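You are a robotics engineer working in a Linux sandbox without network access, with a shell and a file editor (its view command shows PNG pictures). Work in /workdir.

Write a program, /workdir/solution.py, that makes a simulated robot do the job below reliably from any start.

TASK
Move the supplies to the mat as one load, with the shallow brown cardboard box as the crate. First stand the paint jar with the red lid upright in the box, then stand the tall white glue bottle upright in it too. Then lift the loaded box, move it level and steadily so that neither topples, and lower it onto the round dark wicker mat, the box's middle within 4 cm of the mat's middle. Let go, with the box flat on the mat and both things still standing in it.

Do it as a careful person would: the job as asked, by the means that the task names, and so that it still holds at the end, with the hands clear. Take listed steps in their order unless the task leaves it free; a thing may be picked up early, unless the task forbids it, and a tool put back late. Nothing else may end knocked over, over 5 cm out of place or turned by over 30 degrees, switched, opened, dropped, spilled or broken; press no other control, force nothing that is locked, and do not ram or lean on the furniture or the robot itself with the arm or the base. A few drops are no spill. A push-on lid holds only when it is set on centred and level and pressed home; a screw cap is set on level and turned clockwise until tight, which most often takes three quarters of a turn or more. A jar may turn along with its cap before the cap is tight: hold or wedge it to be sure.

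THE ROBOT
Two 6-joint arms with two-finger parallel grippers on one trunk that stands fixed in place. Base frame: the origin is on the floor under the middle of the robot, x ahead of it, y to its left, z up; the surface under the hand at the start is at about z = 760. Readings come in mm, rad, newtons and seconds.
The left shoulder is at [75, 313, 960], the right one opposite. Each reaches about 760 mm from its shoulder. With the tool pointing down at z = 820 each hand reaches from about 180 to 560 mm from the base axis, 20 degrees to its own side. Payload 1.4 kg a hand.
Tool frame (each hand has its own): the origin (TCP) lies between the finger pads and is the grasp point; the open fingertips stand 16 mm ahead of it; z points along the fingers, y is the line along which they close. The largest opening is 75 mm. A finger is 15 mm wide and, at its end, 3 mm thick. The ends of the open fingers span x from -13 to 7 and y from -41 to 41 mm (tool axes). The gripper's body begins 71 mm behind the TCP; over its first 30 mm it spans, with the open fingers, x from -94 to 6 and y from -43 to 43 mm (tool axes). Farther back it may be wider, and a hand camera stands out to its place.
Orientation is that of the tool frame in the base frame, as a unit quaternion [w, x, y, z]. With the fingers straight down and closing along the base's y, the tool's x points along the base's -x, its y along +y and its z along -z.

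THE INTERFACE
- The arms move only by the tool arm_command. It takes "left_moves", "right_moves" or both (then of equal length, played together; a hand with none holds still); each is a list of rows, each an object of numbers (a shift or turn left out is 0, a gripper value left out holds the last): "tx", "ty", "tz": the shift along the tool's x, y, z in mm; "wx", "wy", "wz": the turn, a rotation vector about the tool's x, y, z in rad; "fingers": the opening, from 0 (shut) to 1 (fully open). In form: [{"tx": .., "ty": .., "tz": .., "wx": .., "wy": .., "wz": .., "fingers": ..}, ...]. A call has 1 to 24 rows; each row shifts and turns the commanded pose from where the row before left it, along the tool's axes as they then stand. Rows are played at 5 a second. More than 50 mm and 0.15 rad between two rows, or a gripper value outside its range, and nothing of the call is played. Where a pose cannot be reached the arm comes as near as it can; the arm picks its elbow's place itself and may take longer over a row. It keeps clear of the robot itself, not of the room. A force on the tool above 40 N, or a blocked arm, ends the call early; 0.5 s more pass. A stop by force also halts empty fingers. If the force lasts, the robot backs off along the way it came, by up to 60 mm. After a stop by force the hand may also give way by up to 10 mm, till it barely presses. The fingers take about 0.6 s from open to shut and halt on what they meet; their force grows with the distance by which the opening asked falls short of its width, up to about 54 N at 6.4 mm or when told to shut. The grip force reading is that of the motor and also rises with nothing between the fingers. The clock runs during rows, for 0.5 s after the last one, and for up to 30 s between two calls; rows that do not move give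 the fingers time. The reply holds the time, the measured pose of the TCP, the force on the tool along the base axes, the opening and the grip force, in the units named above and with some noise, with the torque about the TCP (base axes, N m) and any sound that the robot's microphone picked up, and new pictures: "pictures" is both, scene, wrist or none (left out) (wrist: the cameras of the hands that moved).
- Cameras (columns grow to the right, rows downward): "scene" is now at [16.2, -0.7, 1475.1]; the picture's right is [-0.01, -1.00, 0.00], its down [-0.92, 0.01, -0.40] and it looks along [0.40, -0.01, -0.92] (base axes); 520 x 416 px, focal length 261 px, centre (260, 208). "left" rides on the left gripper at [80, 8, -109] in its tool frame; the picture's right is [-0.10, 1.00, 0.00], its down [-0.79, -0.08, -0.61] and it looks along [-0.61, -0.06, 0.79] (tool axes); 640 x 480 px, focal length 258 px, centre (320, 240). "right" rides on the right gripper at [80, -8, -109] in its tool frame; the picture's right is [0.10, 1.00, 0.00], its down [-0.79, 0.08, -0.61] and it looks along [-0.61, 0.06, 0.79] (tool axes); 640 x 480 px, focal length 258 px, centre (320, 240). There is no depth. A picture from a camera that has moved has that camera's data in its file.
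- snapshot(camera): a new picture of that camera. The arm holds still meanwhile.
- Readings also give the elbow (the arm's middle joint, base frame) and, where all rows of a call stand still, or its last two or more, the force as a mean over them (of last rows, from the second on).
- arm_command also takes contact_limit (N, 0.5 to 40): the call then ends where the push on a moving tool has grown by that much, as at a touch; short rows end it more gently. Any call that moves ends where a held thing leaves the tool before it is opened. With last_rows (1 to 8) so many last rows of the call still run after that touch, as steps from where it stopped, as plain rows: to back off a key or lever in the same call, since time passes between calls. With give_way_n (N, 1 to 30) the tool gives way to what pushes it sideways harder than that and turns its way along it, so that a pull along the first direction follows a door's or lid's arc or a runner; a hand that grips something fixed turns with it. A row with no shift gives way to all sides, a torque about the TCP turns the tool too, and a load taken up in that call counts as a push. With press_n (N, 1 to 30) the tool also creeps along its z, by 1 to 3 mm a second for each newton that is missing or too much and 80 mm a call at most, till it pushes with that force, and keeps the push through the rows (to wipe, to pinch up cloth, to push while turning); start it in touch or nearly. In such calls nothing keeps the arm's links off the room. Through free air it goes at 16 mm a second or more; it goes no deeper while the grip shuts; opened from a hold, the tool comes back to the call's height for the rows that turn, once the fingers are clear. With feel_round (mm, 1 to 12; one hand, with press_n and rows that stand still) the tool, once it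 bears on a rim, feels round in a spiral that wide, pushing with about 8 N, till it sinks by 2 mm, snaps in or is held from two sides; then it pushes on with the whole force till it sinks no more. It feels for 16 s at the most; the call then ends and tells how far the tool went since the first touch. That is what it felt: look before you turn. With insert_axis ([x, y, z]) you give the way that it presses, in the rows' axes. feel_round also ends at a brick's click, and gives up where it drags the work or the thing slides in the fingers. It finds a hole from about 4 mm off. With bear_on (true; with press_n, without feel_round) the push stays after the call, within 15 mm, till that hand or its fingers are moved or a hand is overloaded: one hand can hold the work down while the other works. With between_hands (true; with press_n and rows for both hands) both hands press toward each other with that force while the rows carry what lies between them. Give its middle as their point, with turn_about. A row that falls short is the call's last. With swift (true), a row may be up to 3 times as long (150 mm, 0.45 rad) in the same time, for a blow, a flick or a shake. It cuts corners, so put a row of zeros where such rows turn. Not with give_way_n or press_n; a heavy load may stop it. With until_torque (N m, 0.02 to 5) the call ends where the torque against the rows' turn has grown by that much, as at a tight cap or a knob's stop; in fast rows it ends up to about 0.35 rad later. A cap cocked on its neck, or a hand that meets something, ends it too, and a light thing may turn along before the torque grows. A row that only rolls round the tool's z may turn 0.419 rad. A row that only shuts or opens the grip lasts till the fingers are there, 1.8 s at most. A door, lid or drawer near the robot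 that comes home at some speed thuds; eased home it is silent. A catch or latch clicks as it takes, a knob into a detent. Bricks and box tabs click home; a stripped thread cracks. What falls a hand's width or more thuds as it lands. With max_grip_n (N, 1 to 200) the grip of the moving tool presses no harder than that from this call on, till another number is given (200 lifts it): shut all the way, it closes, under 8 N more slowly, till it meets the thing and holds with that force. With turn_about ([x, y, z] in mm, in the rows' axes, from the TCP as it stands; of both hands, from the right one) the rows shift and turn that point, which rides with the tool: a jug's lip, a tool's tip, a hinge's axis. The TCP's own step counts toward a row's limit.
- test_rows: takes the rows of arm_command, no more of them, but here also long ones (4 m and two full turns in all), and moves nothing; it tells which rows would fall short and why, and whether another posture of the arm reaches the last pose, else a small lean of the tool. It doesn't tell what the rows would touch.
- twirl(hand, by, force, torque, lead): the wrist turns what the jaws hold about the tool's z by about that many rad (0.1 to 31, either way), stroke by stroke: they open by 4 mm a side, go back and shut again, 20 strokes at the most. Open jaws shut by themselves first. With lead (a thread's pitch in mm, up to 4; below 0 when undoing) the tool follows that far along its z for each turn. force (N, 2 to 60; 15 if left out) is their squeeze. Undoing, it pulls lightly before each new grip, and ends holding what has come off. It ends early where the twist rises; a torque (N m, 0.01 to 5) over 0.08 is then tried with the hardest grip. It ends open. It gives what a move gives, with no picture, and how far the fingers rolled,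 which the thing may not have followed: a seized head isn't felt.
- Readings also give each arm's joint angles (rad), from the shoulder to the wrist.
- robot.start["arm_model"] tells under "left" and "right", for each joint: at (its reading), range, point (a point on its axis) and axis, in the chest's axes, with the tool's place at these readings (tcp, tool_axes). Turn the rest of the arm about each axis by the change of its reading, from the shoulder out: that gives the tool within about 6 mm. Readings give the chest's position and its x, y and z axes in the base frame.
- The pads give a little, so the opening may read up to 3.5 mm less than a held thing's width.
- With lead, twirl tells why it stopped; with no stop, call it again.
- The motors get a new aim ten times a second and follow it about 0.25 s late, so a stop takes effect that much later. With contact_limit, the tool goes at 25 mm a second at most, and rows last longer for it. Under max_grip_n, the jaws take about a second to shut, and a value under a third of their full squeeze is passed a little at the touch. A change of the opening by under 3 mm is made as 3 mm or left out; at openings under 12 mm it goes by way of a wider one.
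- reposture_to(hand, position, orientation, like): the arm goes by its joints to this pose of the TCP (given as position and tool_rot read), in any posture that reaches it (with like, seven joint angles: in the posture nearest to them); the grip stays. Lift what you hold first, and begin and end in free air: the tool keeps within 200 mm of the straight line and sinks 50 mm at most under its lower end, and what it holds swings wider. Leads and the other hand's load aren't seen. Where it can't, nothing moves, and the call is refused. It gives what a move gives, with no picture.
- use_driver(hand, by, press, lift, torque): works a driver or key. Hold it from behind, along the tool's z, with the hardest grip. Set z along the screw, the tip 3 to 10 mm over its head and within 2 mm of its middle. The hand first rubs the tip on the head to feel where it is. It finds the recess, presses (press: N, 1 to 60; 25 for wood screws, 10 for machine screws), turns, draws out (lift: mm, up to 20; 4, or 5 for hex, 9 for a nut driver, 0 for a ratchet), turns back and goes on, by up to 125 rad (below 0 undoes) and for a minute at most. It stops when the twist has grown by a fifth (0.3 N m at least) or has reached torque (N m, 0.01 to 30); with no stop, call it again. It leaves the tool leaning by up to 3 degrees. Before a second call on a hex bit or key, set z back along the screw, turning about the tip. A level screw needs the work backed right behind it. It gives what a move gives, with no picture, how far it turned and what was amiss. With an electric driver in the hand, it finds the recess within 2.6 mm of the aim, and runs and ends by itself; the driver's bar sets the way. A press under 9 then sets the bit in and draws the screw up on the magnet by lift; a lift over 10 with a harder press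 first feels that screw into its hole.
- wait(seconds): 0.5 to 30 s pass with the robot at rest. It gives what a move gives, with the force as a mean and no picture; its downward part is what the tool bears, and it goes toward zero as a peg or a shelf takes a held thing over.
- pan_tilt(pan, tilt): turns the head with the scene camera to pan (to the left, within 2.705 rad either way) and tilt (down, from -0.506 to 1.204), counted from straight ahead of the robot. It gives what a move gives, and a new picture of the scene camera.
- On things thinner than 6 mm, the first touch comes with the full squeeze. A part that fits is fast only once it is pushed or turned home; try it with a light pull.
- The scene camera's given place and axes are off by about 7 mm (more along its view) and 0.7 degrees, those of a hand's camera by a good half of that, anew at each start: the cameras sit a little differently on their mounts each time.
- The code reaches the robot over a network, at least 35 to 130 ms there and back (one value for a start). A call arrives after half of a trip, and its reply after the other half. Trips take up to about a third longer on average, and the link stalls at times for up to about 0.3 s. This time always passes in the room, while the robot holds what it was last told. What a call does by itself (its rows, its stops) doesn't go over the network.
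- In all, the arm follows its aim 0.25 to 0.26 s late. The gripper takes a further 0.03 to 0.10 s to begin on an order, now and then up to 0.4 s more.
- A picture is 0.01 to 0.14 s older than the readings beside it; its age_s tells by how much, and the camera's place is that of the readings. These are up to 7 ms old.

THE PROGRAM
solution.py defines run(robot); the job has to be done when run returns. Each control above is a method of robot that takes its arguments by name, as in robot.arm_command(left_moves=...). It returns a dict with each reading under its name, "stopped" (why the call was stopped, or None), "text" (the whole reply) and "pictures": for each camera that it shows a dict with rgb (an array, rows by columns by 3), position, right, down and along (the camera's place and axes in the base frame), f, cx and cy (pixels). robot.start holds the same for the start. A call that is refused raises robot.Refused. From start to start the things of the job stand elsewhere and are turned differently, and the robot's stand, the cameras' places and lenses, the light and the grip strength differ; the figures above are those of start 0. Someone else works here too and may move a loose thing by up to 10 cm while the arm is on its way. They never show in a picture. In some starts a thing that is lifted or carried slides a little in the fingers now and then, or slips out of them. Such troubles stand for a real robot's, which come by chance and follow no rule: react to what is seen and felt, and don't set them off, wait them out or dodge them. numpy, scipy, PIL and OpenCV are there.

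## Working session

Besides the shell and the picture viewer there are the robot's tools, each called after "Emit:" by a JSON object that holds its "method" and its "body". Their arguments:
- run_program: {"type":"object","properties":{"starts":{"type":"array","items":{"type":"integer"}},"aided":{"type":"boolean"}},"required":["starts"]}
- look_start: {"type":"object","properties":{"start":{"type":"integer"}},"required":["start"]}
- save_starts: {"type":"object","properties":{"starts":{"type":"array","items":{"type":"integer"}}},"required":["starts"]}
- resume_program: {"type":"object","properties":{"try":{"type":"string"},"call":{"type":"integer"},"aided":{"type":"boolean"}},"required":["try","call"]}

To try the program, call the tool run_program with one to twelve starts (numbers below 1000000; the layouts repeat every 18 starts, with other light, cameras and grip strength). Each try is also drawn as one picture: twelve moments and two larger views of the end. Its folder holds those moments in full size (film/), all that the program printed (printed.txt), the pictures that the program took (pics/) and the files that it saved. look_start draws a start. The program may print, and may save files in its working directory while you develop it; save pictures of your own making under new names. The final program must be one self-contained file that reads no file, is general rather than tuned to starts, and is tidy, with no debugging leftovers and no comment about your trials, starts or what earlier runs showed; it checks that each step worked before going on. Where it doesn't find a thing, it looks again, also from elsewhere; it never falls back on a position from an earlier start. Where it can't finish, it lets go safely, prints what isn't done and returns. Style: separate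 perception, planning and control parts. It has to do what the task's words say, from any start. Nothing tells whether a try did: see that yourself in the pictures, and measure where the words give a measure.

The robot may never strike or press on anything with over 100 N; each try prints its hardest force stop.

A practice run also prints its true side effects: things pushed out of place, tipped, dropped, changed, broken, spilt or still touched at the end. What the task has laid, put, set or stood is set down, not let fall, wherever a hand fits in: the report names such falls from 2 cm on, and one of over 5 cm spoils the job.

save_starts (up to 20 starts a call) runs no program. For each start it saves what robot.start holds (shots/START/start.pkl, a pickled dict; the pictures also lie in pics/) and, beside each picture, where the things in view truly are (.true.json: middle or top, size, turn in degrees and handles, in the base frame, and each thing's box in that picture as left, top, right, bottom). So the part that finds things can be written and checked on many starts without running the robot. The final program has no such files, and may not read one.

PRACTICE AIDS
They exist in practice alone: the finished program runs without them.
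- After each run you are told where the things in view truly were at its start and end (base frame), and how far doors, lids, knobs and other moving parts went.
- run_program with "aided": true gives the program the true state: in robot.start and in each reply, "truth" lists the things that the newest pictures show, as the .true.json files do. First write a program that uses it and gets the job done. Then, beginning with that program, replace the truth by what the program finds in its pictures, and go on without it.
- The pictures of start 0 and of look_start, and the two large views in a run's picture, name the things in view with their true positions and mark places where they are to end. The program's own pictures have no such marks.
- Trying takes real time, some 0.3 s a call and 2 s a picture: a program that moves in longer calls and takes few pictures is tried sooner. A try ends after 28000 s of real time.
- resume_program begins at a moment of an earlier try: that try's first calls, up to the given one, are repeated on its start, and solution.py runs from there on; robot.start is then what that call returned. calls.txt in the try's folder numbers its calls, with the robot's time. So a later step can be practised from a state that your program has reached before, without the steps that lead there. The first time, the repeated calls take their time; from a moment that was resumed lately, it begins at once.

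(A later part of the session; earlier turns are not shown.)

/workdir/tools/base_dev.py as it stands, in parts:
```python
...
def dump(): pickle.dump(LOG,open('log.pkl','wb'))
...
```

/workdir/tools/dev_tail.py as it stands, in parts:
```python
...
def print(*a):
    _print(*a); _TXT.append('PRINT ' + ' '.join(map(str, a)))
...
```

```bash
cd /workdir && cat src/e_job.py && cat tools/dev_tail.py && cat tools/show.py && cat tools/cls.py
```

```text
# ======================================================================================
# The job
# ======================================================================================

HEAD_POSES = ((0.0, 1.0), (0.2, 1.15), (-0.2, 0.85))
PARKS = {"left": tool_pose((200, 600, TRAVEL_Z), 60 * DEG, 30 * DEG),
         "right": tool_pose((200, -580, TRAVEL_Z), -60 * DEG, 30 * DEG)}
GRIPS = {"jar": (55, 65, 40), "bottle": (25, 33, 40), "box": (1, 5, 200)}  # widths, force


class Job:
    def __init__(self, robot):
        self.robot = robot
        self.arms = {side: Arm(robot, side) for side in ("left", "right")}
        self.arm = self.arms["left"]  # the one at work
        self.things = {}
        self.held = {}       # what moves with that hand, in its tool frame; the gripped one first
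        self.origin = None   # where that was taken from

    # ---- seeing ----

    def survey(self):
        """Take the arms out of the way and find the four things afresh."""
        for side, arm in self.arms.items():
            if distance(arm.pose, PARKS[side]) > 50:
                arm.rise()
                arm.move(PARKS[side])
        for pan, tilt in HEAD_POSES:
            view = View(self.robot.pan_tilt(pan=pan, tilt=tilt)["pictures"]["scene"])
            self.things = {}
            self.seek_missing(view)
            self.things.update(observe(view, doubt(7, 9, 0.7 * DEG, 0.7 * DEG), self.things))
            if len(self.things) == len(SHAPES):
                return
        raise Setback("not in sight: " + ", ".join(without(SHAPES, *self.things)))

    def seek_missing(self, view):
        for name in ("mat", "box") + SUPPLIES:
            if name not in self.things:
                pose = seek(view, self.things, name)
                if pose is not None:
                    self.things[name] = pose

    def look(self, *needed, rough=False):
        """Bring the things and the hand's true pose up to date; tell if any has been moved."""
        view = self.arm.view()
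        if self.held:
            self.follow_load(view)
        unsure = doubt(12, 12, 4 * DEG, 4 * DEG) if rough else doubt(4, 2, DEG, DEG)
        seen = observe(view, unsure, without(self.things, *self.held), rough)
        for name in needed:
            if name not in seen:
                raise Setback(f"the {self.arm.side} hand does not see the {name}")
        if seen:
            self.arm.correct(view)
        moved = any(distance(self.things[name], seen[name]) > 15 for name in seen)
        self.things.update(seen)
        self.things.update({name: self.arm.pose @ pose for name, pose in self.held.items()})
        return moved

    def follow_load(self, view):
        """Note how the load now sits in the fingers, and mask it in the picture."""
        slide = fit_load(view, self.arm.pose, self.held)
        if slide is None:
            raise Setback(f"the {self.gripped} has shifted in the fingers")
        step = step_between(np.eye(4), slide)
        if np.linalg.norm(step[:3]) > 2.5 or np.linalg.norm(step[3:]) > 2 * DEG:
            self.held = {name: slide @ pose for name, pose in self.held.items()}
        for name, pose in self.held.items():
            view.paint(view.blocked, transform(self.arm.pose @ pose, SHAPES[name].solid))

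    def overlook(self, name):
        """Look at the box and another thing together, from behind and above."""
        middle = (self.things["box"][:3, 3] + self.things[name][:3, 3]) / 2
        self.arm.move(tool_pose((max(middle[0] - 130, 270), middle[1], TRAVEL_Z), 0, 20 * DEG))
        self.look("box", rough=True)

    # ---- handling ----

    @property
    def gripped(self):
        return next(iter(self.held))

    def reach_for(self, name, grasp):
        """Come down on a thing stage by stage; False if something was moved meanwhile."""
        top = SHAPES[name].solid[:, 2].max() - grasp[2, 3]
        self.arm.move(at_height(self.things[name] @ grasp, TRAVEL_Z))
        if self.look(name):
            return False
        for height, within in ((top + 35, 5.0), (0, 3.0)):
            for _ in range(3):
                self.arm.move(raised(self.things[name] @ grasp, height), 120 if height else 60)
                if self.look(name):
                    self.arm.rise()
                    return False
                if self.arm.is_at(raised(self.things[name] @ grasp, height), within):
                    break
        return True

    def seize(self, *names):
        """Shut the fingers on the first of some things that are lifted together."""
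        self.origin = self.things[names[0]]
        self.held = {name: inverse(self.arm.pose) @ self.things[name] for name in names}
        self.arm.grip(0, GRIPS[self.gripped][2])
        self.check_hold()
        self.look()
        self.arm.expect_weight(*weight_of(self.things, names))

    def check_hold(self):
        narrowest, widest, _ = GRIPS[self.gripped]
        if not (narrowest < self.arm.width < widest and self.arm.squeeze > 15):
            raise Setback(f"the {self.gripped} is not firmly in the fingers")

    def bring(self, pose, speed, **options):
        """Move the gripped thing to a pose."""
        self.arm.move(pose @ inverse(self.held[self.gripped]), speed, **options)
        self.check_hold()

    def set_down(self, pose):
        """Lower the gripped thing until what is under it bears it, and let go."""
        self.bring(raised(pose, 10), 70)
        self.bring(raised(pose, -2), 40, borne=0, touching=True)
        self.arm.touch_down()
        self.open_up()

    def open_up(self):
        self.arm.relax()
        self.arm.grip(PINCH_OPENING if "box" in self.held else FULL_OPENING)
        self.held = {}
        self.arm.move(raised(self.arm.pose, 60), 80)

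    def let_go(self):
        """After a setback, put down whatever is still in the fingers."""
        if not self.held:
            return
        self.arm.wait(1.0)
        if self.arm.width > 1 and self.arm.squeeze > 15:
            if self.gripped in SUPPLIES and self.arm.borne:
                grasp = inverse(self.held[self.gripped])
                for tool in plan_route(self.arm.chain, self.things, self.gripped, grasp,
                                       self.arm.pose @ inverse(grasp), self.origin) or ():
                    self.arm.move(tool, 110)
                self.arm.move(raised(self.origin, 30) @ grasp, 70)
            self.arm.touch_down()
        self.open_up()

    # ---- steps ----

    def stow(self, name):
        """Stand a supply in the box."""
        self.arm = self.arms["left"]
        chain = self.arm.chain
        self.arm.grip(FULL_OPENING)
        self.overlook(name)
        for _ in range(4):
            plan = plan_place(chain, self.things, name, plan_grasps(chain, self.things, name))
            if plan is None:
                raise Setback(f"no way to bring the {name} to the box")
            if self.reach_for(name, plan[0]):
                break
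        else:
            raise Setback(f"the {name} does not stay put")
        self.seize(name)
        self.bring(raised(self.origin, 15), 50, borne=1)
        for _ in range(4):
            grasp = inverse(self.held[name])
            plan = plan_place(chain, self.things, name, [grasp])
            route = plan and plan_route(chain, self.things, name, grasp, self.arm.pose
                                        @ self.held[name], self.things["box"] @ plan[1])
            if not route:
                raise Setback(f"no free way for the {name}")
            for tool in route:
                self.bring(tool @ inverse(grasp), 110)
                if self.look():
                    break
            else:
                break
        self.set_down(self.things["box"] @ plan[1])

    def goal_of_box(self):
        return upright(self.things["mat"][:3, 3] + [0, 0, MAT_HEIGHT], heading(self.things["box"]))

    def carry(self):
        """Lift the loaded box and set it down on the mat."""
        self.arm = self.arms["right"]
        self.arm.grip(FULL_OPENING)
        self.overlook("mat")
        self.arm.grip(PINCH_OPENING)
        for _ in range(4):
            pinch = plan_pinch(self.arm.chain, self.things, -1, self.goal_of_box())
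            if pinch is None:
                raise Setback("no way to take hold of the box")
            if self.reach_for("box", pinch):
                break
        else:
            raise Setback("the box does not stay put")
        self.seize("box", *SUPPLIES)
        yaw, spot = heading(self.origin), self.origin[:3, 3].copy()
        self.bring(upright(spot + [0, 0, 10], yaw), 40, borne=1, touching=True)
        spot[2] = TABLE_Z + BOX_LIFT
        for _ in range(14):
            self.bring(upright(spot, yaw), 50)
            self.look()
            way = np.r_[self.things["mat"][:2, 3] - spot[:2], 0]
            if np.linalg.norm(way) < 6:
                break
            if self.arm.is_at(upright(spot, yaw) @ inverse(self.held["box"]), 8, 2 * DEG):
                spot += way / np.ceil(np.linalg.norm(way) / 80)
        self.set_down(upright([*spot[:2], TABLE_Z + MAT_HEIGHT], yaw))

    def left_to_do(self):
        steps = [name for name in SUPPLIES if not in_box(self.things, name)]
        if distance(self.things["box"], self.goal_of_box()) > 25:
            steps.append("box")
        return steps


def run(robot):
    job = Job(robot)
    for _ in range(8):
        try:
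            job.let_go()
            job.survey()
            steps = job.left_to_do()
            if not steps:
                print("done")
                return
            job.carry() if steps[0] == "box" else job.stow(steps[0])
        except Setback as setback:
            print("setback:", str(setback)[:80])
    print("not done")


# ---------------- development only ----------------
import pickle, traceback, sys
np.set_printoptions(precision=1, suppress=True, linewidth=200)
_N = {'gift box': 'box', 'wicker mat': 'mat', 'barn red paint jar': 'jar', 'glue bottle': 'bottle'}
_LOG, _TXT, _TRUTH = [], [], {}
_JOB = []
def _note(r):
    for t in r.get('truth', []):
        if t['name'] in _N and 'centre' in t: _TRUTH[_N[t['name']]] = t
class _Spy:
    def __init__(s, robot):
        s._r = robot; s.start = robot.start; s.Refused = robot.Refused; s.t = 0; s.last = robot.start
        _LOG.append(('start', {}, robot.start, None)); _note(robot.start)
    def __getattr__(s, k):
        def call(**a):
            r = getattr(s._r, k)(**a); _note(r); s.t = r['time_s']; s.last = r
            st = None
            if _JOB:
                j = _JOB[0]
                st = {sd: dict(command=a_.command, borne=a_.borne, weight=a_.weight, weight_at=a_.weight_at.copy(), trim=a_.trim.copy(), bias=a_.bias.copy()) for sd, a_ in j.arms.items()}
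            _LOG.append((k, a, r, st))
            if r['stopped']: _TXT.append('   STOPPED ' + r['stopped'])
            return r
        return call
def _tr(names):
    return ' | '.join('%s %s y%.0f t%s z%.0f' % (n, np.array(_TRUTH[n]['centre'][:2]), _TRUTH[n]['yaw'], _TRUTH[n]['tilt'], _TRUTH[n]['foot_top_z'][0]) for n in names if n in _TRUTH)
_move, _grip, _observe, _jinit, _look = Arm.move, Arm.grip, observe, Job.__init__, Job.look
def _jinit2(self, robot):
    _jinit(self, robot); _JOB[:] = [self]
def _move2(self, goal, *a, **k):
    try: _move(self, goal, *a, **k)
    finally:
        e = step_between(goal, self.pose)
        _TXT.append('%3d %5.1f %s %-9s to %s err %s %s w %.1f/%.0f b%d %s' % (len(_LOG) - 1, self.robot.t, self.side[0], sys._getframe(1).f_code.co_name, goal[:3, 3].round(), e[:3], e[3:] / DEG, self.width, self.squeeze, self.borne, _tr(list(_JOB[0].held)[:1])))
def _grip2(self, *a, **k):
    try: _grip(self, *a, **k)
    finally: _TXT.append('%3d %5.1f %s grip %s w %.1f/%.0f %s' % (len(_LOG) - 1, self.robot.t, self.side[0], a, self.width, self.squeeze, _tr(['jar', 'bottle', 'box'])))
_LAST = []
_fit_things = fit_things
def fit_things(*a, **k):
    b = _fit_things(*a, **k); _LAST.append(b); return b
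def observe(view, *a, **k):
    _LAST.clear()
    seen = _observe(view, *a, **k)
    def d(n, b):
        s = '%s %d/%d' % (n, b.matched, b.visible)
        if n in _TRUTH and b.found:
            t = _TRUTH[n]; c = transform(b.pose, [0, 0, t['size'][2] / 2])
            s += ' %s' % (c - t['centre']).round()
        if lean(b.pose) > 0.01: s += ' lean %s' % (b.pose[:2, 2] / DEG)
        return s
    _TXT.append('%3d       see%s ' % (len(_LOG) - 1, '*' * (len(_LAST) > 1)) + '; '.join(d(n, b) for n, b in _LAST[-1].items() if b.visible) + (' FIRST ' + str({n: (b.matched, b.visible) for n, b in _LAST[0].items()}) if len(_LAST) > 1 else ''))
    _LOG[-1] = _LOG[-1] + (dict(camera=view.camera, bodies={n: b.pose for n, b in _LAST[-1].items()}, gripper=np.packbits(view.blocked)),)
    return seen
def _look2(self, *a, **k):
    try: return _look(self, *a, **k)
    finally:
        if self.held:
            n = self.gripped; p = self.things[n]; t = _TRUTH.get(n)
            _TXT.append('          held %s lean %s' % ((transform(p, [0, 0, t['size'][2] / 2]) - t['centre']).round() if t else '', p[:2, 2] / DEG))
            if len(_LOG[-1]) > 4: _LOG[-1][4]['bodies'].update({n: self.things[n] for n in self.held})
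        _TXT.append('            bias %s %s' % (self.arm.bias[:3], self.arm.bias[3:] / DEG))
_fit_load = fit_load
def fit_load(view, tool, held):
    r = _fit_load(view, tool, held)
    _TXT.append('          slide None' if r is None else '          slide %s %s' % (r[:3, 3], step_between(np.eye(4), r)[3:] / DEG))
    return r
Job.__init__, Arm.move, Arm.grip, Job.look = _jinit2, _move2, _grip2, _look2
_print = print
def print(*a):
    _print(*a); _TXT.append('PRINT ' + ' '.join(map(str, a)))
_run = run
def run(robot):
    _LOG.clear(); _TXT.clear(); _TRUTH.clear(); _JOB.clear()
    try: _run(_Spy(robot))
    except Exception:
        print(traceback.format_exc()[-900:])
    finally:
        open('trace.txt', 'w').write('\n'.join(_TXT) + '\n')
        pickle.dump(_LOG, open('log.pkl', 'wb'))
"""show.py run call call ... : fitted outlines over the pictures"""
import sys,pickle
exec(open('view/final.py').read())
from PIL import Image
def draw(pic,info,label,scale=1):
    v=View(pic); im=pic['rgb'].copy()
    im=cv2.resize(im,None,fx=scale,fy=scale,interpolation=cv2.INTER_CUBIC)
    if info:
        v.camera=info['camera']
        for n,p in info['bodies'].items():
            for col,c,_ in (SHAPES[n].parts if n in SHAPES else []):
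                pts,_=v.outline(transform(p,c),gap=5)
                if len(pts):
                    for x,y in (v.project(pts)[0]+.5)*scale-.5:
                        if abs(x)<3e3 and abs(y)<3e3: cv2.circle(im,(int(round(x)),int(round(y))),1,(0,255,0),-1)
    cv2.putText(im,label,(8,22),0,.7,(255,255,0),2)
    return im
if __name__=='__main__':
    ims=[]
    for a in sys.argv[1:]:
        if 'start' in a: L=pickle.load(open(f'runs/{a}/log.pkl','rb')); continue
        e=L[int(a)]
        for cam,pic in e[2]['pictures'].items():
            im=draw(pic,e[4] if len(e)>4 else None,a,1.0)
            c=np.zeros((480,640,3),np.uint8); c[:im.shape[0],:im.shape[1]]=im[:480,:640]; ims.append(c)
    while len(ims)%2: ims.append(ims[0]*0)
    Image.fromarray(np.vstack([np.hstack(ims[i:i+2]) for i in range(0,len(ims),2)])).save('view/a.png')
import sys,pickle
exec(open('view/final.py').read())
from PIL import Image
rows=[]
for a in sys.argv[1:]:
    if 'start' in a: L=pickle.load(open(f'runs/{a}/log.pkl','rb')); continue
    for cam,pic in L[int(a)][2]['pictures'].items():
        v=View(pic); s=v.shows
        m=np.clip(s['card'][...,None]*[200,150,0]+s['red'][...,None]*[255,0,0]+s['purple'][...,None]*[200,0,255]+s['wicker'][...,None]*[0,200,100],0,255).astype(np.uint8)
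        rows.append(np.hstack([cv2.resize(x,(560,420),interpolation=cv2.INTER_AREA) for x in (pic['rgb'],m)]))
Image.fromarray(np.vstack(rows)).save('view/a.png')
```

```bash
cd /workdir && ls runs | head -50; ls runs/008_start12; cat runs/008_start12/printed.txt; grep -v bias runs/008_start12/trace.txt | cut -c1-220 | head -70
```

```text
002_start1
003_start1
004_start0
004_start10
004_start11
004_start2
004_start3
004_start5
005_start2
006_start2
007_start0
007_start1
007_start3
007_start4
007_start5
007_start6
008_start10
008_start11
008_start12
008_start13
008_start14
008_start15
008_start16
008_start17
008_start19
008_start7
008_start8
008_start9
calls.txt
film
film.png
log.pkl
pics
printed.txt
solution.py
trace.txt
setback: the left hand does not see the box
setback: the jar has shifted in the fingers
setback: the left hand does not see the jar
setback: the jar has shifted in the fingers
setback: the jar has shifted in the fingers
setback: the jar has shifted in the fingers
setback: the jar has shifted in the fingers
setback: the jar has shifted in the fingers
not done
  1   1.4 l rise      to [ 301.  257. 1015.] err [-0.3  0.4 -0.4] [-0.   0.1  0. ] w 75.0/0 b0 
  2   5.2 l survey    to [ 200.  600. 1015.] err [0.7 1.  0.4] [-0.   0.  -0.1] w 75.0/0 b0 
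  3   6.5 r rise      to [ 270.  -33. 1015.] err [ 0.3 -1.4 -1.9] [ 0.8 -0.3 -0.1] w 75.0/0 b0 
  4  11.5 r survey    to [ 200. -580. 1015.] err [ 0.2  0.6 -0.3] [-0.  -0.1 -0. ] w 75.0/0 b0 
  5       see mat 79/79 [-18. -16.   0.]; box 65/65 [-19. -17.   0.]; jar 16/16 [-20. -18.   0.]; bottle 10/11 [-22. -20.   0.]
  6  14.7 l grip (75.0,) w 75.0/0 jar [412. 358.] y-51 t0 z760 | bottle [463. 456.] y-144 t0 z760 | box [490. 110.] y0 t0 z760
  7  18.4 l overlook  to [ 301.  217. 1015.] err [-1.2  0.   0.2] [ 0.1 -0.1  0. ] w 75.0/0 b0 
  8       see* jar 11/42; bottle 6/30 FIRST {'mat': (5, 94), 'box': (64, 124), 'jar': (39, 39), 'bottle': (28, 29)}
PRINT setback: the left hand does not see the box
  9  23.2 l survey    to [ 200.  600. 1015.] err [-1.  -1.3 -1.4] [-0.3  0.1 -0. ] w 75.0/0 b0 
 10       see mat 79/79 [-18. -16.   0.]; box 64/65 [-19. -17.   0.]; jar 16/16 [-20. -18.   0.]; bottle 10/11 [-22. -20.   0.]
 11  26.2 l grip (75.0,) w 75.0/0 jar [412. 358.] y-51 t0 z760 | bottle [463. 456.] y-144 t0 z760 | box [490. 110.] y0 t0 z760
 12  29.9 l overlook  to [ 301.  217. 1015.] err [0.7 0.2 1.5] [-0.2 -0.5  0.2] w 75.0/0 b0 
 13       see* box 91/126 [-18. -21.   0.]; jar 39/39 [-22. -18.   0.]; bottle 29/29 [-20. -14.   0.] FIRST {'mat': (25, 101), 'box': (90, 126), 'jar': (39, 39), 'bottle': (29, 29)}
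 14  33.0 l reach_for to [ 390.  340. 1015.] err [-0.9 -0.1 -0.1] [ 0.2 -0.   0. ] w 75.0/0 b0 
 15       see* box 113/118 [-19. -19.   0.]; jar 58/58 [-21. -19.   0.]; bottle 33/33 [-20. -16.   0.] FIRST {'mat': (5, 25), 'box': (113, 118), 'jar': (58, 58), 'bottle': (33, 33)}
 16  36.7 l reach_for to [391. 339. 863.] err [1.6 0.5 2.7] [-0.  -0.3 -0.1] w 75.0/0 b0 
 17       see* mat 0/4; box 81/90 [-20. -20.   0.]; jar 78/80 [-21. -20.   0.] FIRST {'mat': (0, 3), 'box': (86, 118), 'jar': (0, 78), 'bottle': (0, 0)}
 18  39.6 l rise      to [ 392.  342. 1015.] err [ 1.2 -0.2 -2.6] [-0.1  0.1 -0. ] w 75.0/0 b0 
 19  41.8 l reach_for to [ 405.  240. 1015.] err [ 0.6 -0.4 -1.2] [-0.2  0.3 -0. ] w 75.0/0 b0 
 20       see* box 150/167 [-19. -20.   0.]; jar 59/59 [-21. -20.   0.]; bottle 8/8 [-21. -16.   0.] FIRST {'mat': (8, 81), 'box': (151, 167), 'jar': (59, 59), 'bottle': (8, 8)}
 21  45.5 l reach_for to [405. 240. 863.] err [-0.8 -0.7  0.1] [ 0.1  0.  -0.3] w 75.0/0 b0 
 22       see* box 164/180 [-19. -20.   0.]; jar 78/78 [-22. -20.   0.] FIRST {'mat': (0, 35), 'box': (163, 180), 'jar': (78, 78), 'bottle': (0, 0)}
 23  48.5 l reach_for to [404. 240. 812.] err [-1.  -0.7 -1.1] [-0.2  0.2 -0.1] w 75.0/0 b0 
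 24       see* box 114/129 [-19. -20.   0.]; jar 73/73 [-22. -20.   0.] FIRST {'mat': (3, 32), 'box': (116, 128), 'jar': (73, 73), 'bottle': (0, 0)}
 25  51.6 l grip (0, 40) w 58.4/34 jar [423. 254.] y-55 t0 z760 | bottle [463. 456.] y-144 t0 z760 | box [490. 110.] y0 t0 z760
          slide None
          held [-19. -14.   0.] lean [0. 0.]
PRINT setback: the jar has shifted in the fingers
 28  55.4 l touch_down to [404. 238. 804.] err [0.4 0.1 5.2] [0. 0. 0.] w 58.4/33 b0 jar [423. 254.] y-55 t0 z760
 30  57.8 l grip (75.0,) w 75.0/0 jar [423. 254.] y-55 t0 z760 | bottle [463. 456.] y-144 t0 z760 | box [490. 110.] y0 t0 z760
 31  59.8 l open_up   to [404. 237. 870.] err [-1.6  0.5 -4.2] [0.  0.6 0.1] w 75.0/0 b0 
 32  61.8 l rise      to [ 403.  238. 1015.] err [-1.   0.2  2.1] [-0.1 -0.3  0. ] w 75.0/0 b0 
 33  66.3 l survey    to [ 200.  600. 1015.] err [2.  1.3 0.6] [ 0.  0. -0.] w 75.0/0 b0 
 34       see mat 79/79 [-18. -16.   0.]; box 62/62 [-19. -16.   0.]; jar 14/15 [-19. -18.   0.]; bottle 10/11 [-22. -19.   0.]
 35  69.3 l grip (75.0,) w 75.0/0 jar [423. 254.] y-55 t0 z760 | bottle [463. 456.] y-144 t0 z760 | box [490. 110.] y0 t0 z760
 36  73.5 l overlook  to [ 307.  165. 1015.] err [-0.8  1.2 -0.9] [0.1 0.2 0.3] w 75.0/0 b0 
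 37       see* box 135/141 [-19. -21.   0.]; jar 40/40 [-20. -19.   0.]; bottle 32/32 [-21. -14.   0.] FIRST {'mat': (17, 111), 'box': (137, 141), 'jar': (40, 40), 'bottle': (32, 32)}
 38  77.9 l reach_for to [ 403.  235. 1015.] err [-1.2  0.2  0.8] [-0.2  0.1  0. ] w 75.0/0 b0 
 39       see* box 127/147 [-18. -19.   0.]; jar 54/55 [-20. -19.   0.] FIRST {'mat': (0, 49), 'box': (128, 147), 'jar': (53, 55), 'bottle': (0, 0)}
 40  81.6 l reach_for to [403. 235. 863.] err [-1.   1.6  0.6] [-0.  -0.2 -0.1] w 75.0/0 b0 
 41       see mat 1/7; box 66/105 [-18. -19.   0.]; jar 56/77 [-20. -20.   0.]
 42  84.6 l reach_for to [403. 234. 812.] err [-2.   1.  -1.2] [ 0.1  0.4 -0. ] w 75.0/0 b0 
 43       see box 37/48 [-18. -19.   0.]; jar 45/74 [-21. -21.   0.]
 44  86.8 l reach_for to [402. 233. 812.] err [-2.4  0.2 -3.8] [0.1 0.9 0. ] w 75.0/0 b0 
 45       see* box 38/80 FIRST {'mat': (0, 0), 'box': (38, 47), 'jar': (41, 75), 'bottle': (0, 0)}
PRINT setback: the left hand does not see the jar
 46  90.0 l rise      to [ 400.  234. 1015.] err [0.4 0.7 0.4] [-0.1 -0.4  0.2] w 75.0/0 b0 
 48  96.6 l survey    to [ 200.  600. 1015.] err [2.  1.1 1.2] [ 0.2  0.  -0. ] w 75.0/0 b0 
 49       see mat 79/79 [-18. -16.   0.]; box 62/62 [-19. -16.   0.]; jar 15/15 [-20. -17.   0.]; bottle 10/11 [-22. -19.   0.]
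 50  99.7 l grip (75.0,) w 75.0/0 jar [423. 253.] y-55 t0 z760 | bottle [463. 456.] y-144 t0 z760 | box [490. 110.] y0 t0 z760
 51 103.8 l overlook  to [ 307.  165. 1015.] err [-1.9  1.9  1. ] [-0.1  0.1  0.2] w 75.0/0 b0 
 52       see* box 106/137 [-18. -21.   0.]; jar 39/39 [-21. -19.   0.]; bottle 32/32 [-21. -13.   0.] FIRST {'mat': (4, 105), 'box': (105, 137), 'jar': (39, 39), 'bottle': (32, 32)}
 53 108.2 l reach_for to [ 402.  234. 1015.] err [-2.1 -0.3 -0.2] [-0.1  0.4 -0.3] w 75.0/0 b0 
 54       see* box 125/146 [-19. -19.   0.]; jar 55/57 [-21. -19.   0.] FIRST {'mat': (0, 51), 'box': (126, 145), 'jar': (55, 57), 'bottle': (0, 0)}
 55 111.9 l reach_for to [402. 234. 863.] err [-1.3 -0.2  1.8] [ 0.1 -0.3  0.1] w 75.0/0 b0 
 56       see mat 0/6; box 84/107 [-18. -20.   0.]; jar 59/77 [-21. -20.   0.]
 57 114.9 l reach_for to [402. 233. 812.] err [-1.8  0.2 -2. ] [ 0.2  0.6 -0.1] w 75.0/0 b0 
 58       see box 35/47 [-18. -19.   0.]; jar 45/75 [-22. -21.   0.]
 59 117.1 l reach_for to [401. 232. 812.] err [-2.6  0.5 -4.7] [ 0.1  0.7 -0.2] w 75.0/0 b0 
 60       see box 36/45 [-19. -20.   0.]; jar 44/76 [-21. -21.   0.]
 61 119.3 l reach_for to [402. 232. 812.] err [-0.5 -0.2 -0.5] [-0.1  0.   0.3] w 75.0/0 b0 
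 62       see box 40/50 [-19. -19.   0.]; jar 48/77 [-22. -21.   0.]
 63 121.8 l grip (0, 40) w 58.6/33 jar [420. 251.] y-55 t0 z760 | bottle [463. 456.] y-144 t0 z760 | box [490. 110.] y0 t0 z760
          slide None
          held [-19. -19.   0.] lean [0. 0.]
PRINT setback: the jar has shifted in the fingers
 66 125.6 l touch_down to [403. 231. 806.] err [ 0.3 -0.2  5.2] [ 0.1 -0.1  0.1] w 58.6/34 b0 jar [420. 251.] y-55 t0 z760
 68 127.9 l grip (75.0,) w 74.6/0 jar [420. 251.] y-55 t0 z760 | bottle [463. 456.] y-144 t0 z760 | box [490. 110.] y0 t0 z760
 69 129.9 l open_up   to [404. 231. 872.] err [0.2 0.1 0.1] [ 0.  -0.2  0. ] w 74.6/0 b0 
```

```bash
cd /workdir && python tools/cls.py 008_start12 8 43 008_start10 $(grep -B1 "does not see\|shifted" runs/008_start10/trace.txt | grep " see" | head -1 | awk '{print $1}') 
```

```text
(no output)
```

View /workdir/view/a.png

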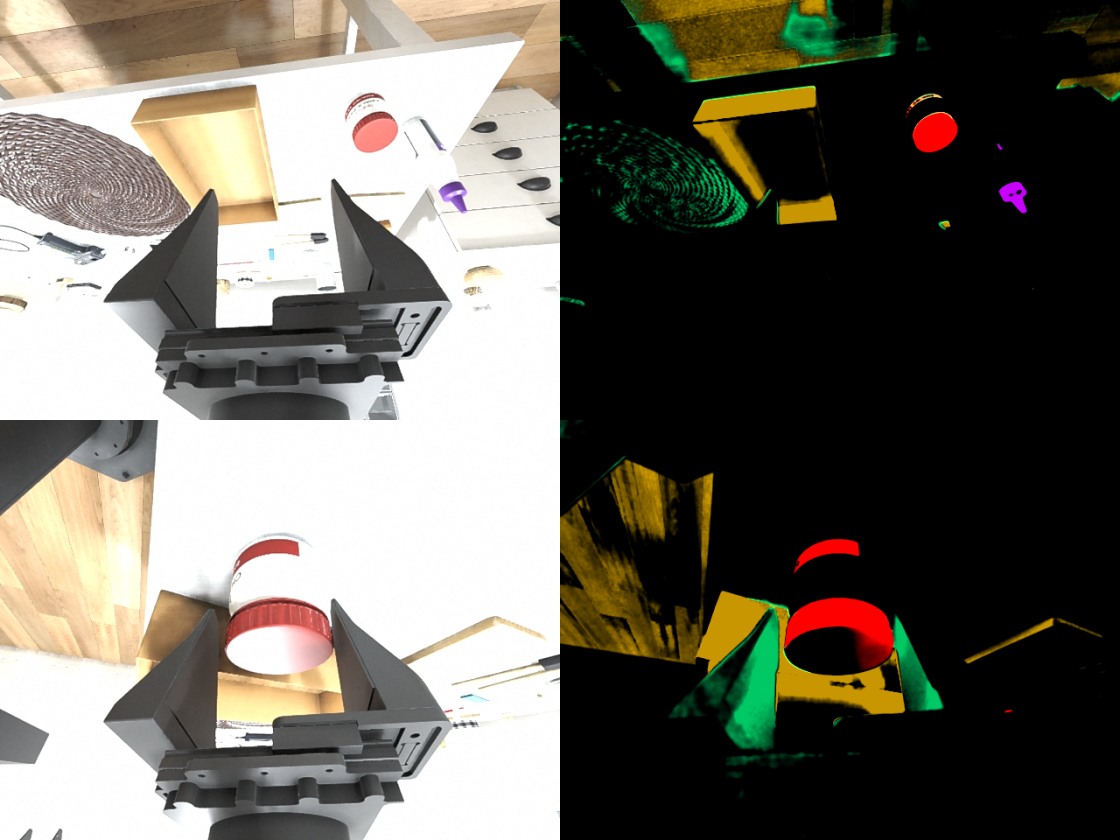

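```bash
cd /workdir && ls shots | tr '\n' ' '; cat > tools/collect.py <<'EOF'
"""collect all logged pictures with fit info into view/bank.pkl (paths only + info)"""
import sys,pickle,glob,os
import numpy as np
bank=[]
for d in sorted(glob.glob('runs/*_start*')):
    if d.split('/')[1][:3] < sys.argv[1] or not os.path.exists(d+'/log.pkl'): continue
    L=pickle.load(open(d+'/log.pkl','rb'))
    for i,e in enumerate(L):
        if len(e)>4:
            for cam,pic in e[2]['pictures'].items():
                bank.append(dict(run=d.split('/')[1],call=i,cam=cam,pic=pic,info=e[4]))
print(len(bank))
pickle.dump(bank,open('view/bank.pkl','wb'))
EOF
python tools/collect.py 006; ls -la view/bank.pkl; free -g | head -2
```

```text
0 1 10 11 12 13 14 15 16 17 2 3 4 5 6 7 8 9 748
-rw-r--r-- 1 agent agent 692354588 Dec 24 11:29 view/bank.pkl
               total        used        free      shared  buff/cache   available
Mem:               3           0           1           0           1           3
```

```bash
cd /workdir && cat > view/expo.py <<'EOF'
import pickle,glob,numpy as np
rows=[]
for d in sorted(glob.glob('shots/*'),key=lambda s:int(s.split('/')[1])):
    s=pickle.load(open(d+'/start.pkl','rb'))
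    out=[]
    for cam in ('scene','left','right'):
        p=s['pictures'][cam]['rgb'][::3,::3].reshape(-1,3).astype(float)+1
        sat=(p.min(1)>=250).mean()
        g=p[p.min(1)>0.72*p.max(1)]
        out.append('%s sat%.2f w%s'%(cam[0],sat,np.percentile(g,80,axis=0).round().astype(int)))
    print(d[6:],*out)
EOF
python view/expo.py
```

```text
0 s sat0.00 w[204 197 192] l sat0.00 w[183 179 173] r sat0.00 w[243 226 209]
1 s sat0.01 w[199 201 203] l sat0.10 w[230 229 227] r sat0.00 w[195 198 201]
2 s sat0.00 w[187 189 189] l sat0.04 w[225 228 228] r sat0.00 w[209 216 217]
3 s sat0.00 w[225 206 195] l sat0.00 w[199 202 206] r sat0.00 w[209 211 207]
4 s sat0.01 w[198 204 202] l sat0.00 w[177 173 169] r sat0.00 w[221 219 215]
5 s sat0.03 w[198 198 196] l sat0.00 w[225 219 211] r sat0.06 w[236 229 226]
6 s sat0.00 w[224 215 205] l sat0.00 w[210 212 207] r sat0.00 w[221 216 213]
7 s sat0.05 w[219 219 213] l sat0.00 w[190 184 173] r sat0.00 w[209 207 199]
8 s sat0.00 w[221 207 200] l sat0.00 w[212 206 200] r sat0.00 w[222 221 217]
9 s sat0.00 w[208 201 196] l sat0.00 w[222 220 218] r sat0.00 w[206 208 207]
10 s sat0.08 w[207 230 242] l sat0.03 w[219 214 209] r sat0.00 w[221 218 218]
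11 s sat0.00 w[164 166 169] l sat0.03 w[222 222 222] r sat0.00 w[200 206 205]
12 s sat0.00 w[186 183 179] l sat0.27 w[256 256 256] r sat0.08 w[224 228 228]
13 s sat0.00 w[185 183 179] l sat0.00 w[193 193 189] r sat0.00 w[195 192 189]
14 s sat0.00 w[190 202 205] l sat0.00 w[211 212 210] r sat0.00 w[217 211 203]
15 s sat0.01 w[199 198 196] l sat0.00 w[217 213 205] r sat0.00 w[188 186 184]
16 s sat0.00 w[202 203 202] l sat0.05 w[232 233 231] r sat0.13 w[252 249 245]
17 s sat0.00 w[186 191 196] l sat0.00 w[173 177 176] r sat0.00 w[197 200 203]
```

Emit:
{"method": "save_starts", "body": {"starts": [100,101,102,103,104,105,106,107,108,109,110,111,112,113,114,115,116,117,118,119]}}

```text
shots/100: start.pkl, pics/000_scene.true.json, pics/000_right.true.json, pics/000_left.true.json
shots/101: start.pkl, pics/000_scene.true.json, pics/000_right.true.json, pics/000_left.true.json
shots/102: start.pkl, pics/000_scene.true.json, pics/000_right.true.json, pics/000_left.true.json
shots/103: start.pkl, pics/000_scene.true.json, pics/000_right.true.json, pics/000_left.true.json
shots/104: start.pkl, pics/000_scene.true.json, pics/000_right.true.json, pics/000_left.true.json
shots/105: start.pkl, pics/000_scene.true.json, pics/000_right.true.json, pics/000_left.true.json
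shots/106: start.pkl, pics/000_scene.true.json, pics/000_right.true.json, pics/000_left.true.json
shots/107: start.pkl, pics/000_scene.true.json, pics/000_right.true.json, pics/000_left.true.json
shots/108: start.pkl, pics/000_scene.true.json, pics/000_right.true.json, pics/000_left.true.json
shots/109: start.pkl, pics/000_scene.true.json, pics/000_right.true.json, pics/000_left.true.json
shots/110: start.pkl, pics/000_scene.true.json, pics/000_right.true.json, pics/000_left.true.json
shots/111: start.pkl, pics/000_scene.true.json, pics/000_right.true.json, pics/000_left.true.json
shots/112: start.pkl, pics/000_scene.true.json, pics/000_right.true.json, pics/000_left.true.json
shots/113: start.pkl, pics/000_scene.true.json, pics/000_right.true.json, pics/000_left.true.json
shots/114: start.pkl, pics/000_scene.true.json, pics/000_right.true.json, pics/000_left.true.json
shots/115: start.pkl, pics/000_scene.true.json, pics/000_right.true.json, pics/000_left.true.json
shots/116: start.pkl, pics/000_scene.true.json, pics/000_right.true.json, pics/000_left.true.json
shots/117: start.pkl, pics/000_scene.true.json, pics/000_right.true.json, pics/000_left.true.json
shots/118: start.pkl, pics/000_scene.true.json, pics/000_right.true.json, pics/000_left.true.json
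shots/119: start.pkl, pics/000_scene.true.json, pics/000_right.true.json, pics/000_left.true.json
```

Emit:
{"method": "save_starts", "body": {"starts": [120,121,122,123,124,125,126,127,128,129,130,131,132,133,134,135,136,137,138,139]}}

```text
shots/120: start.pkl, pics/000_scene.true.json, pics/000_right.true.json, pics/000_left.true.json
shots/121: start.pkl, pics/000_scene.true.json, pics/000_right.true.json, pics/000_left.true.json
shots/122: start.pkl, pics/000_scene.true.json, pics/000_right.true.json, pics/000_left.true.json
shots/123: start.pkl, pics/000_scene.true.json, pics/000_right.true.json, pics/000_left.true.json
shots/124: start.pkl, pics/000_scene.true.json, pics/000_right.true.json, pics/000_left.true.json
shots/125: start.pkl, pics/000_scene.true.json, pics/000_right.true.json, pics/000_left.true.json
shots/126: start.pkl, pics/000_scene.true.json, pics/000_right.true.json, pics/000_left.true.json
shots/127: start.pkl, pics/000_scene.true.json, pics/000_right.true.json, pics/000_left.true.json
shots/128: start.pkl, pics/000_scene.true.json, pics/000_right.true.json, pics/000_left.true.json
shots/129: start.pkl, pics/000_scene.true.json, pics/000_right.true.json, pics/000_left.true.json
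shots/130: start.pkl, pics/000_scene.true.json, pics/000_right.true.json, pics/000_left.true.json
shots/131: start.pkl, pics/000_scene.true.json, pics/000_right.true.json, pics/000_left.true.json
shots/132: start.pkl, pics/000_scene.true.json, pics/000_right.true.json, pics/000_left.true.json
shots/133: start.pkl, pics/000_scene.true.json, pics/000_right.true.json, pics/000_left.true.json
shots/134: start.pkl, pics/000_scene.true.json, pics/000_right.true.json, pics/000_left.true.json
shots/135: start.pkl, pics/000_scene.true.json, pics/000_right.true.json, pics/000_left.true.json
shots/136: start.pkl, pics/000_scene.true.json, pics/000_right.true.json, pics/000_left.true.json
shots/137: start.pkl, pics/000_scene.true.json, pics/000_right.true.json, pics/000_left.true.json
shots/138: start.pkl, pics/000_scene.true.json, pics/000_right.true.json, pics/000_left.true.json
shots/139: start.pkl, pics/000_scene.true.json, pics/000_right.true.json, pics/000_left.true.json
```

Emit:
{"method": "save_starts", "body": {"starts": [140,141,142,143,144,145,146,147,148,149,150,151,152,153,154,155,156,157,158,159]}}

```text
shots/140: start.pkl, pics/000_scene.true.json, pics/000_right.true.json, pics/000_left.true.json
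shots/141: start.pkl, pics/000_scene.true.json, pics/000_right.true.json, pics/000_left.true.json
shots/142: start.pkl, pics/000_scene.true.json, pics/000_right.true.json, pics/000_left.true.json
shots/143: start.pkl, pics/000_scene.true.json, pics/000_right.true.json, pics/000_left.true.json
shots/144: start.pkl, pics/000_scene.true.json, pics/000_right.true.json, pics/000_left.true.json
shots/145: start.pkl, pics/000_scene.true.json, pics/000_right.true.json, pics/000_left.true.json
shots/146: start.pkl, pics/000_scene.true.json, pics/000_right.true.json, pics/000_left.true.json
shots/147: start.pkl, pics/000_scene.true.json, pics/000_right.true.json, pics/000_left.true.json
shots/148: start.pkl, pics/000_scene.true.json, pics/000_right.true.json, pics/000_left.true.json
shots/149: start.pkl, pics/000_scene.true.json, pics/000_right.true.json, pics/000_left.true.json
shots/150: start.pkl, pics/000_scene.true.json, pics/000_right.true.json, pics/000_left.true.json
shots/151: start.pkl, pics/000_scene.true.json, pics/000_right.true.json, pics/000_left.true.json
shots/152: start.pkl, pics/000_scene.true.json, pics/000_right.true.json, pics/000_left.true.json
shots/153: start.pkl, pics/000_scene.true.json, pics/000_right.true.json, pics/000_left.true.json
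shots/154: start.pkl, pics/000_scene.true.json, pics/000_right.true.json, pics/000_left.true.json
shots/155: start.pkl, pics/000_scene.true.json, pics/000_right.true.json, pics/000_left.true.json
shots/156: start.pkl, pics/000_scene.true.json, pics/000_right.true.json, pics/000_left.true.json
shots/157: start.pkl, pics/000_scene.true.json, pics/000_right.true.json, pics/000_left.true.json
shots/158: start.pkl, pics/000_scene.true.json, pics/000_right.true.json, pics/000_left.true.json
shots/159: start.pkl, pics/000_scene.true.json, pics/000_right.true.json, pics/000_left.true.json
```

```bash
cd /workdir && python view/expo.py | tail -60 | awk '{print}' | sed 's/ sat/ /g' | cut -c1-100 | awk 'NR%1==0' | python -c "
import sys,re
for l in sys.stdin:
    f=[float(x) for x in re.findall(r'\d\.\d\d',l)]
    w=[int(x) for x in re.findall(r'w\[(\d+)',l)]
    if max(f)>0.12 or min(w)<165: print(l.strip())
"; cat shots/100/pics/000_scene.true.json | head -c 1500; cat tools/t_surv.py
```

```text
102 s 0.07 w[221 216 214] l 0.04 w[180 178 177] r 0.13 w[236 240 244]
104 s 0.00 w[199 194 194] l 0.00 w[211 217 217] r 0.13 w[240 245 248]
107 s 0.00 w[203 201 196] l 0.00 w[149 149 144] r 0.00 w[203 212 215]
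109 s 0.01 w[203 200 192] l 0.00 w[160 160 159] r 0.00 w[204 205 204]
126 s 0.00 w[157 176 184] l 0.13 w[245 247 249] r 0.00 w[214 211 207]
142 s 0.00 w[159 161 162] l 0.00 w[174 173 166] r 0.00 w[204 202 202]
148 s 0.00 w[146 161 169] l 0.00 w[222 216 214] r 0.00 w[186 190 190]
149 s 0.00 w[170 174 173] l 0.00 w[183 182 182] r 0.14 w[255 254 252]
{"time_s": 0.0, "things": [{"name": "barn red paint jar", "centre": [373.0, 259.0, 794.0], "size": [62.0, 62.0, 68.0], "yaw": 44.0, "tilt": 0, "foot_top_z": [760.0, 828.0], "box": [180, 245, 205, 273]}, {"name": "gift box", "top": [440.0, 110.0, 764.0], "size": [274.0, 164.0], "yaw": 0.0}, {"name": "glue bottle", "centre": [325.0, 395.0, 847.0], "size": [66.0, 42.0, 175.0], "yaw": -170.0, "tilt": 0, "foot_top_z": [760.0, 935.0], "box": [122, 244, 155, 284]}, {"name": "gift box", "centre": [440.0, 110.0, 790.0], "size": [280.0, 170.0, 60.0], "yaw": 0.0, "tilt": 0, "foot_top_z": [760.0, 820.0], "box": [207, 203, 276, 295]}, {"name": "wicker mat", "centre": [490.0, -200.0, 764.0], "size": [392.0, 392.0, 8.0], "yaw": -90.0, "tilt": 0, "foot_top_z": [760.0, 768.0], "box": [284, 217, 408, 306]}, {"name": "blank plaque", "centre": [635.0, 230.0, 766.0], "size": [150.0, 100.0, 12.0], "yaw": -86.0, "tilt": 0, "foot_top_z": [760.0, 772.0], "box": [199, 188, 242, 211]}, {"name": "wood offcut", "centre": [645.0, 93.0, 764.0], "size": [30.0, 14.0, 8.0], "yaw": -50.0, "tilt": 0, "foot_top_z": [760.0, 768.0], "box": [254, 198, 263, 204]}]}import sys,pickle,glob,time
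exec(open('view/final.py').read())
np.set_printoptions(precision=1,suppress=True,linewidth=180,sign=' ')
for f in sorted(glob.glob('runs/00[67]*/log.pkl')):
    L=pickle.load(open(f,'rb')); out=''
    for e in L:
        if e[0]=='pan_tilt':
            v=View(e[2]['pictures']['scene']); th={}
            for n in ('mat','box')+SUPPLIES:
                p=seek(v,th,n)
                if p is not None: th[n]=p
            B=fit_things(v,doubt(7,9,.7*DEG,.7*DEG),th)
            out+=' | '+' '.join(f'{n[:3]} {b.matched}/{b.visible}' for n,b in B.items())
    print(f[5:15],out)
    # fingers
    for side in('left','right'):
        X=[];M=[]
        for e in L:
            r=e[2]
            if side in r.get('pictures',{}) and r[side+'_gripper_force']<3:
                q=r[side+'_tool_rot']; T=make_pose(r[side+'_position'],Rotation.from_quat(q,scalar_first=True).as_matrix())
                p,m=fit_fingers(View(r["pictures"][side]),T,r[side+"_width"]); M.append(m); p=p if m else None
                X.append((inverse(T)@p)[:3,3] if p is not None else [np.nan]*3)
        X=np.array(X); print('    ',side,'med',np.nanmedian(X,0),'sd',np.nanstd(X,0),'fails',np.isnan(X[:,0]).sum(),"of",len(X),M, X[np.argmax(M)])
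```

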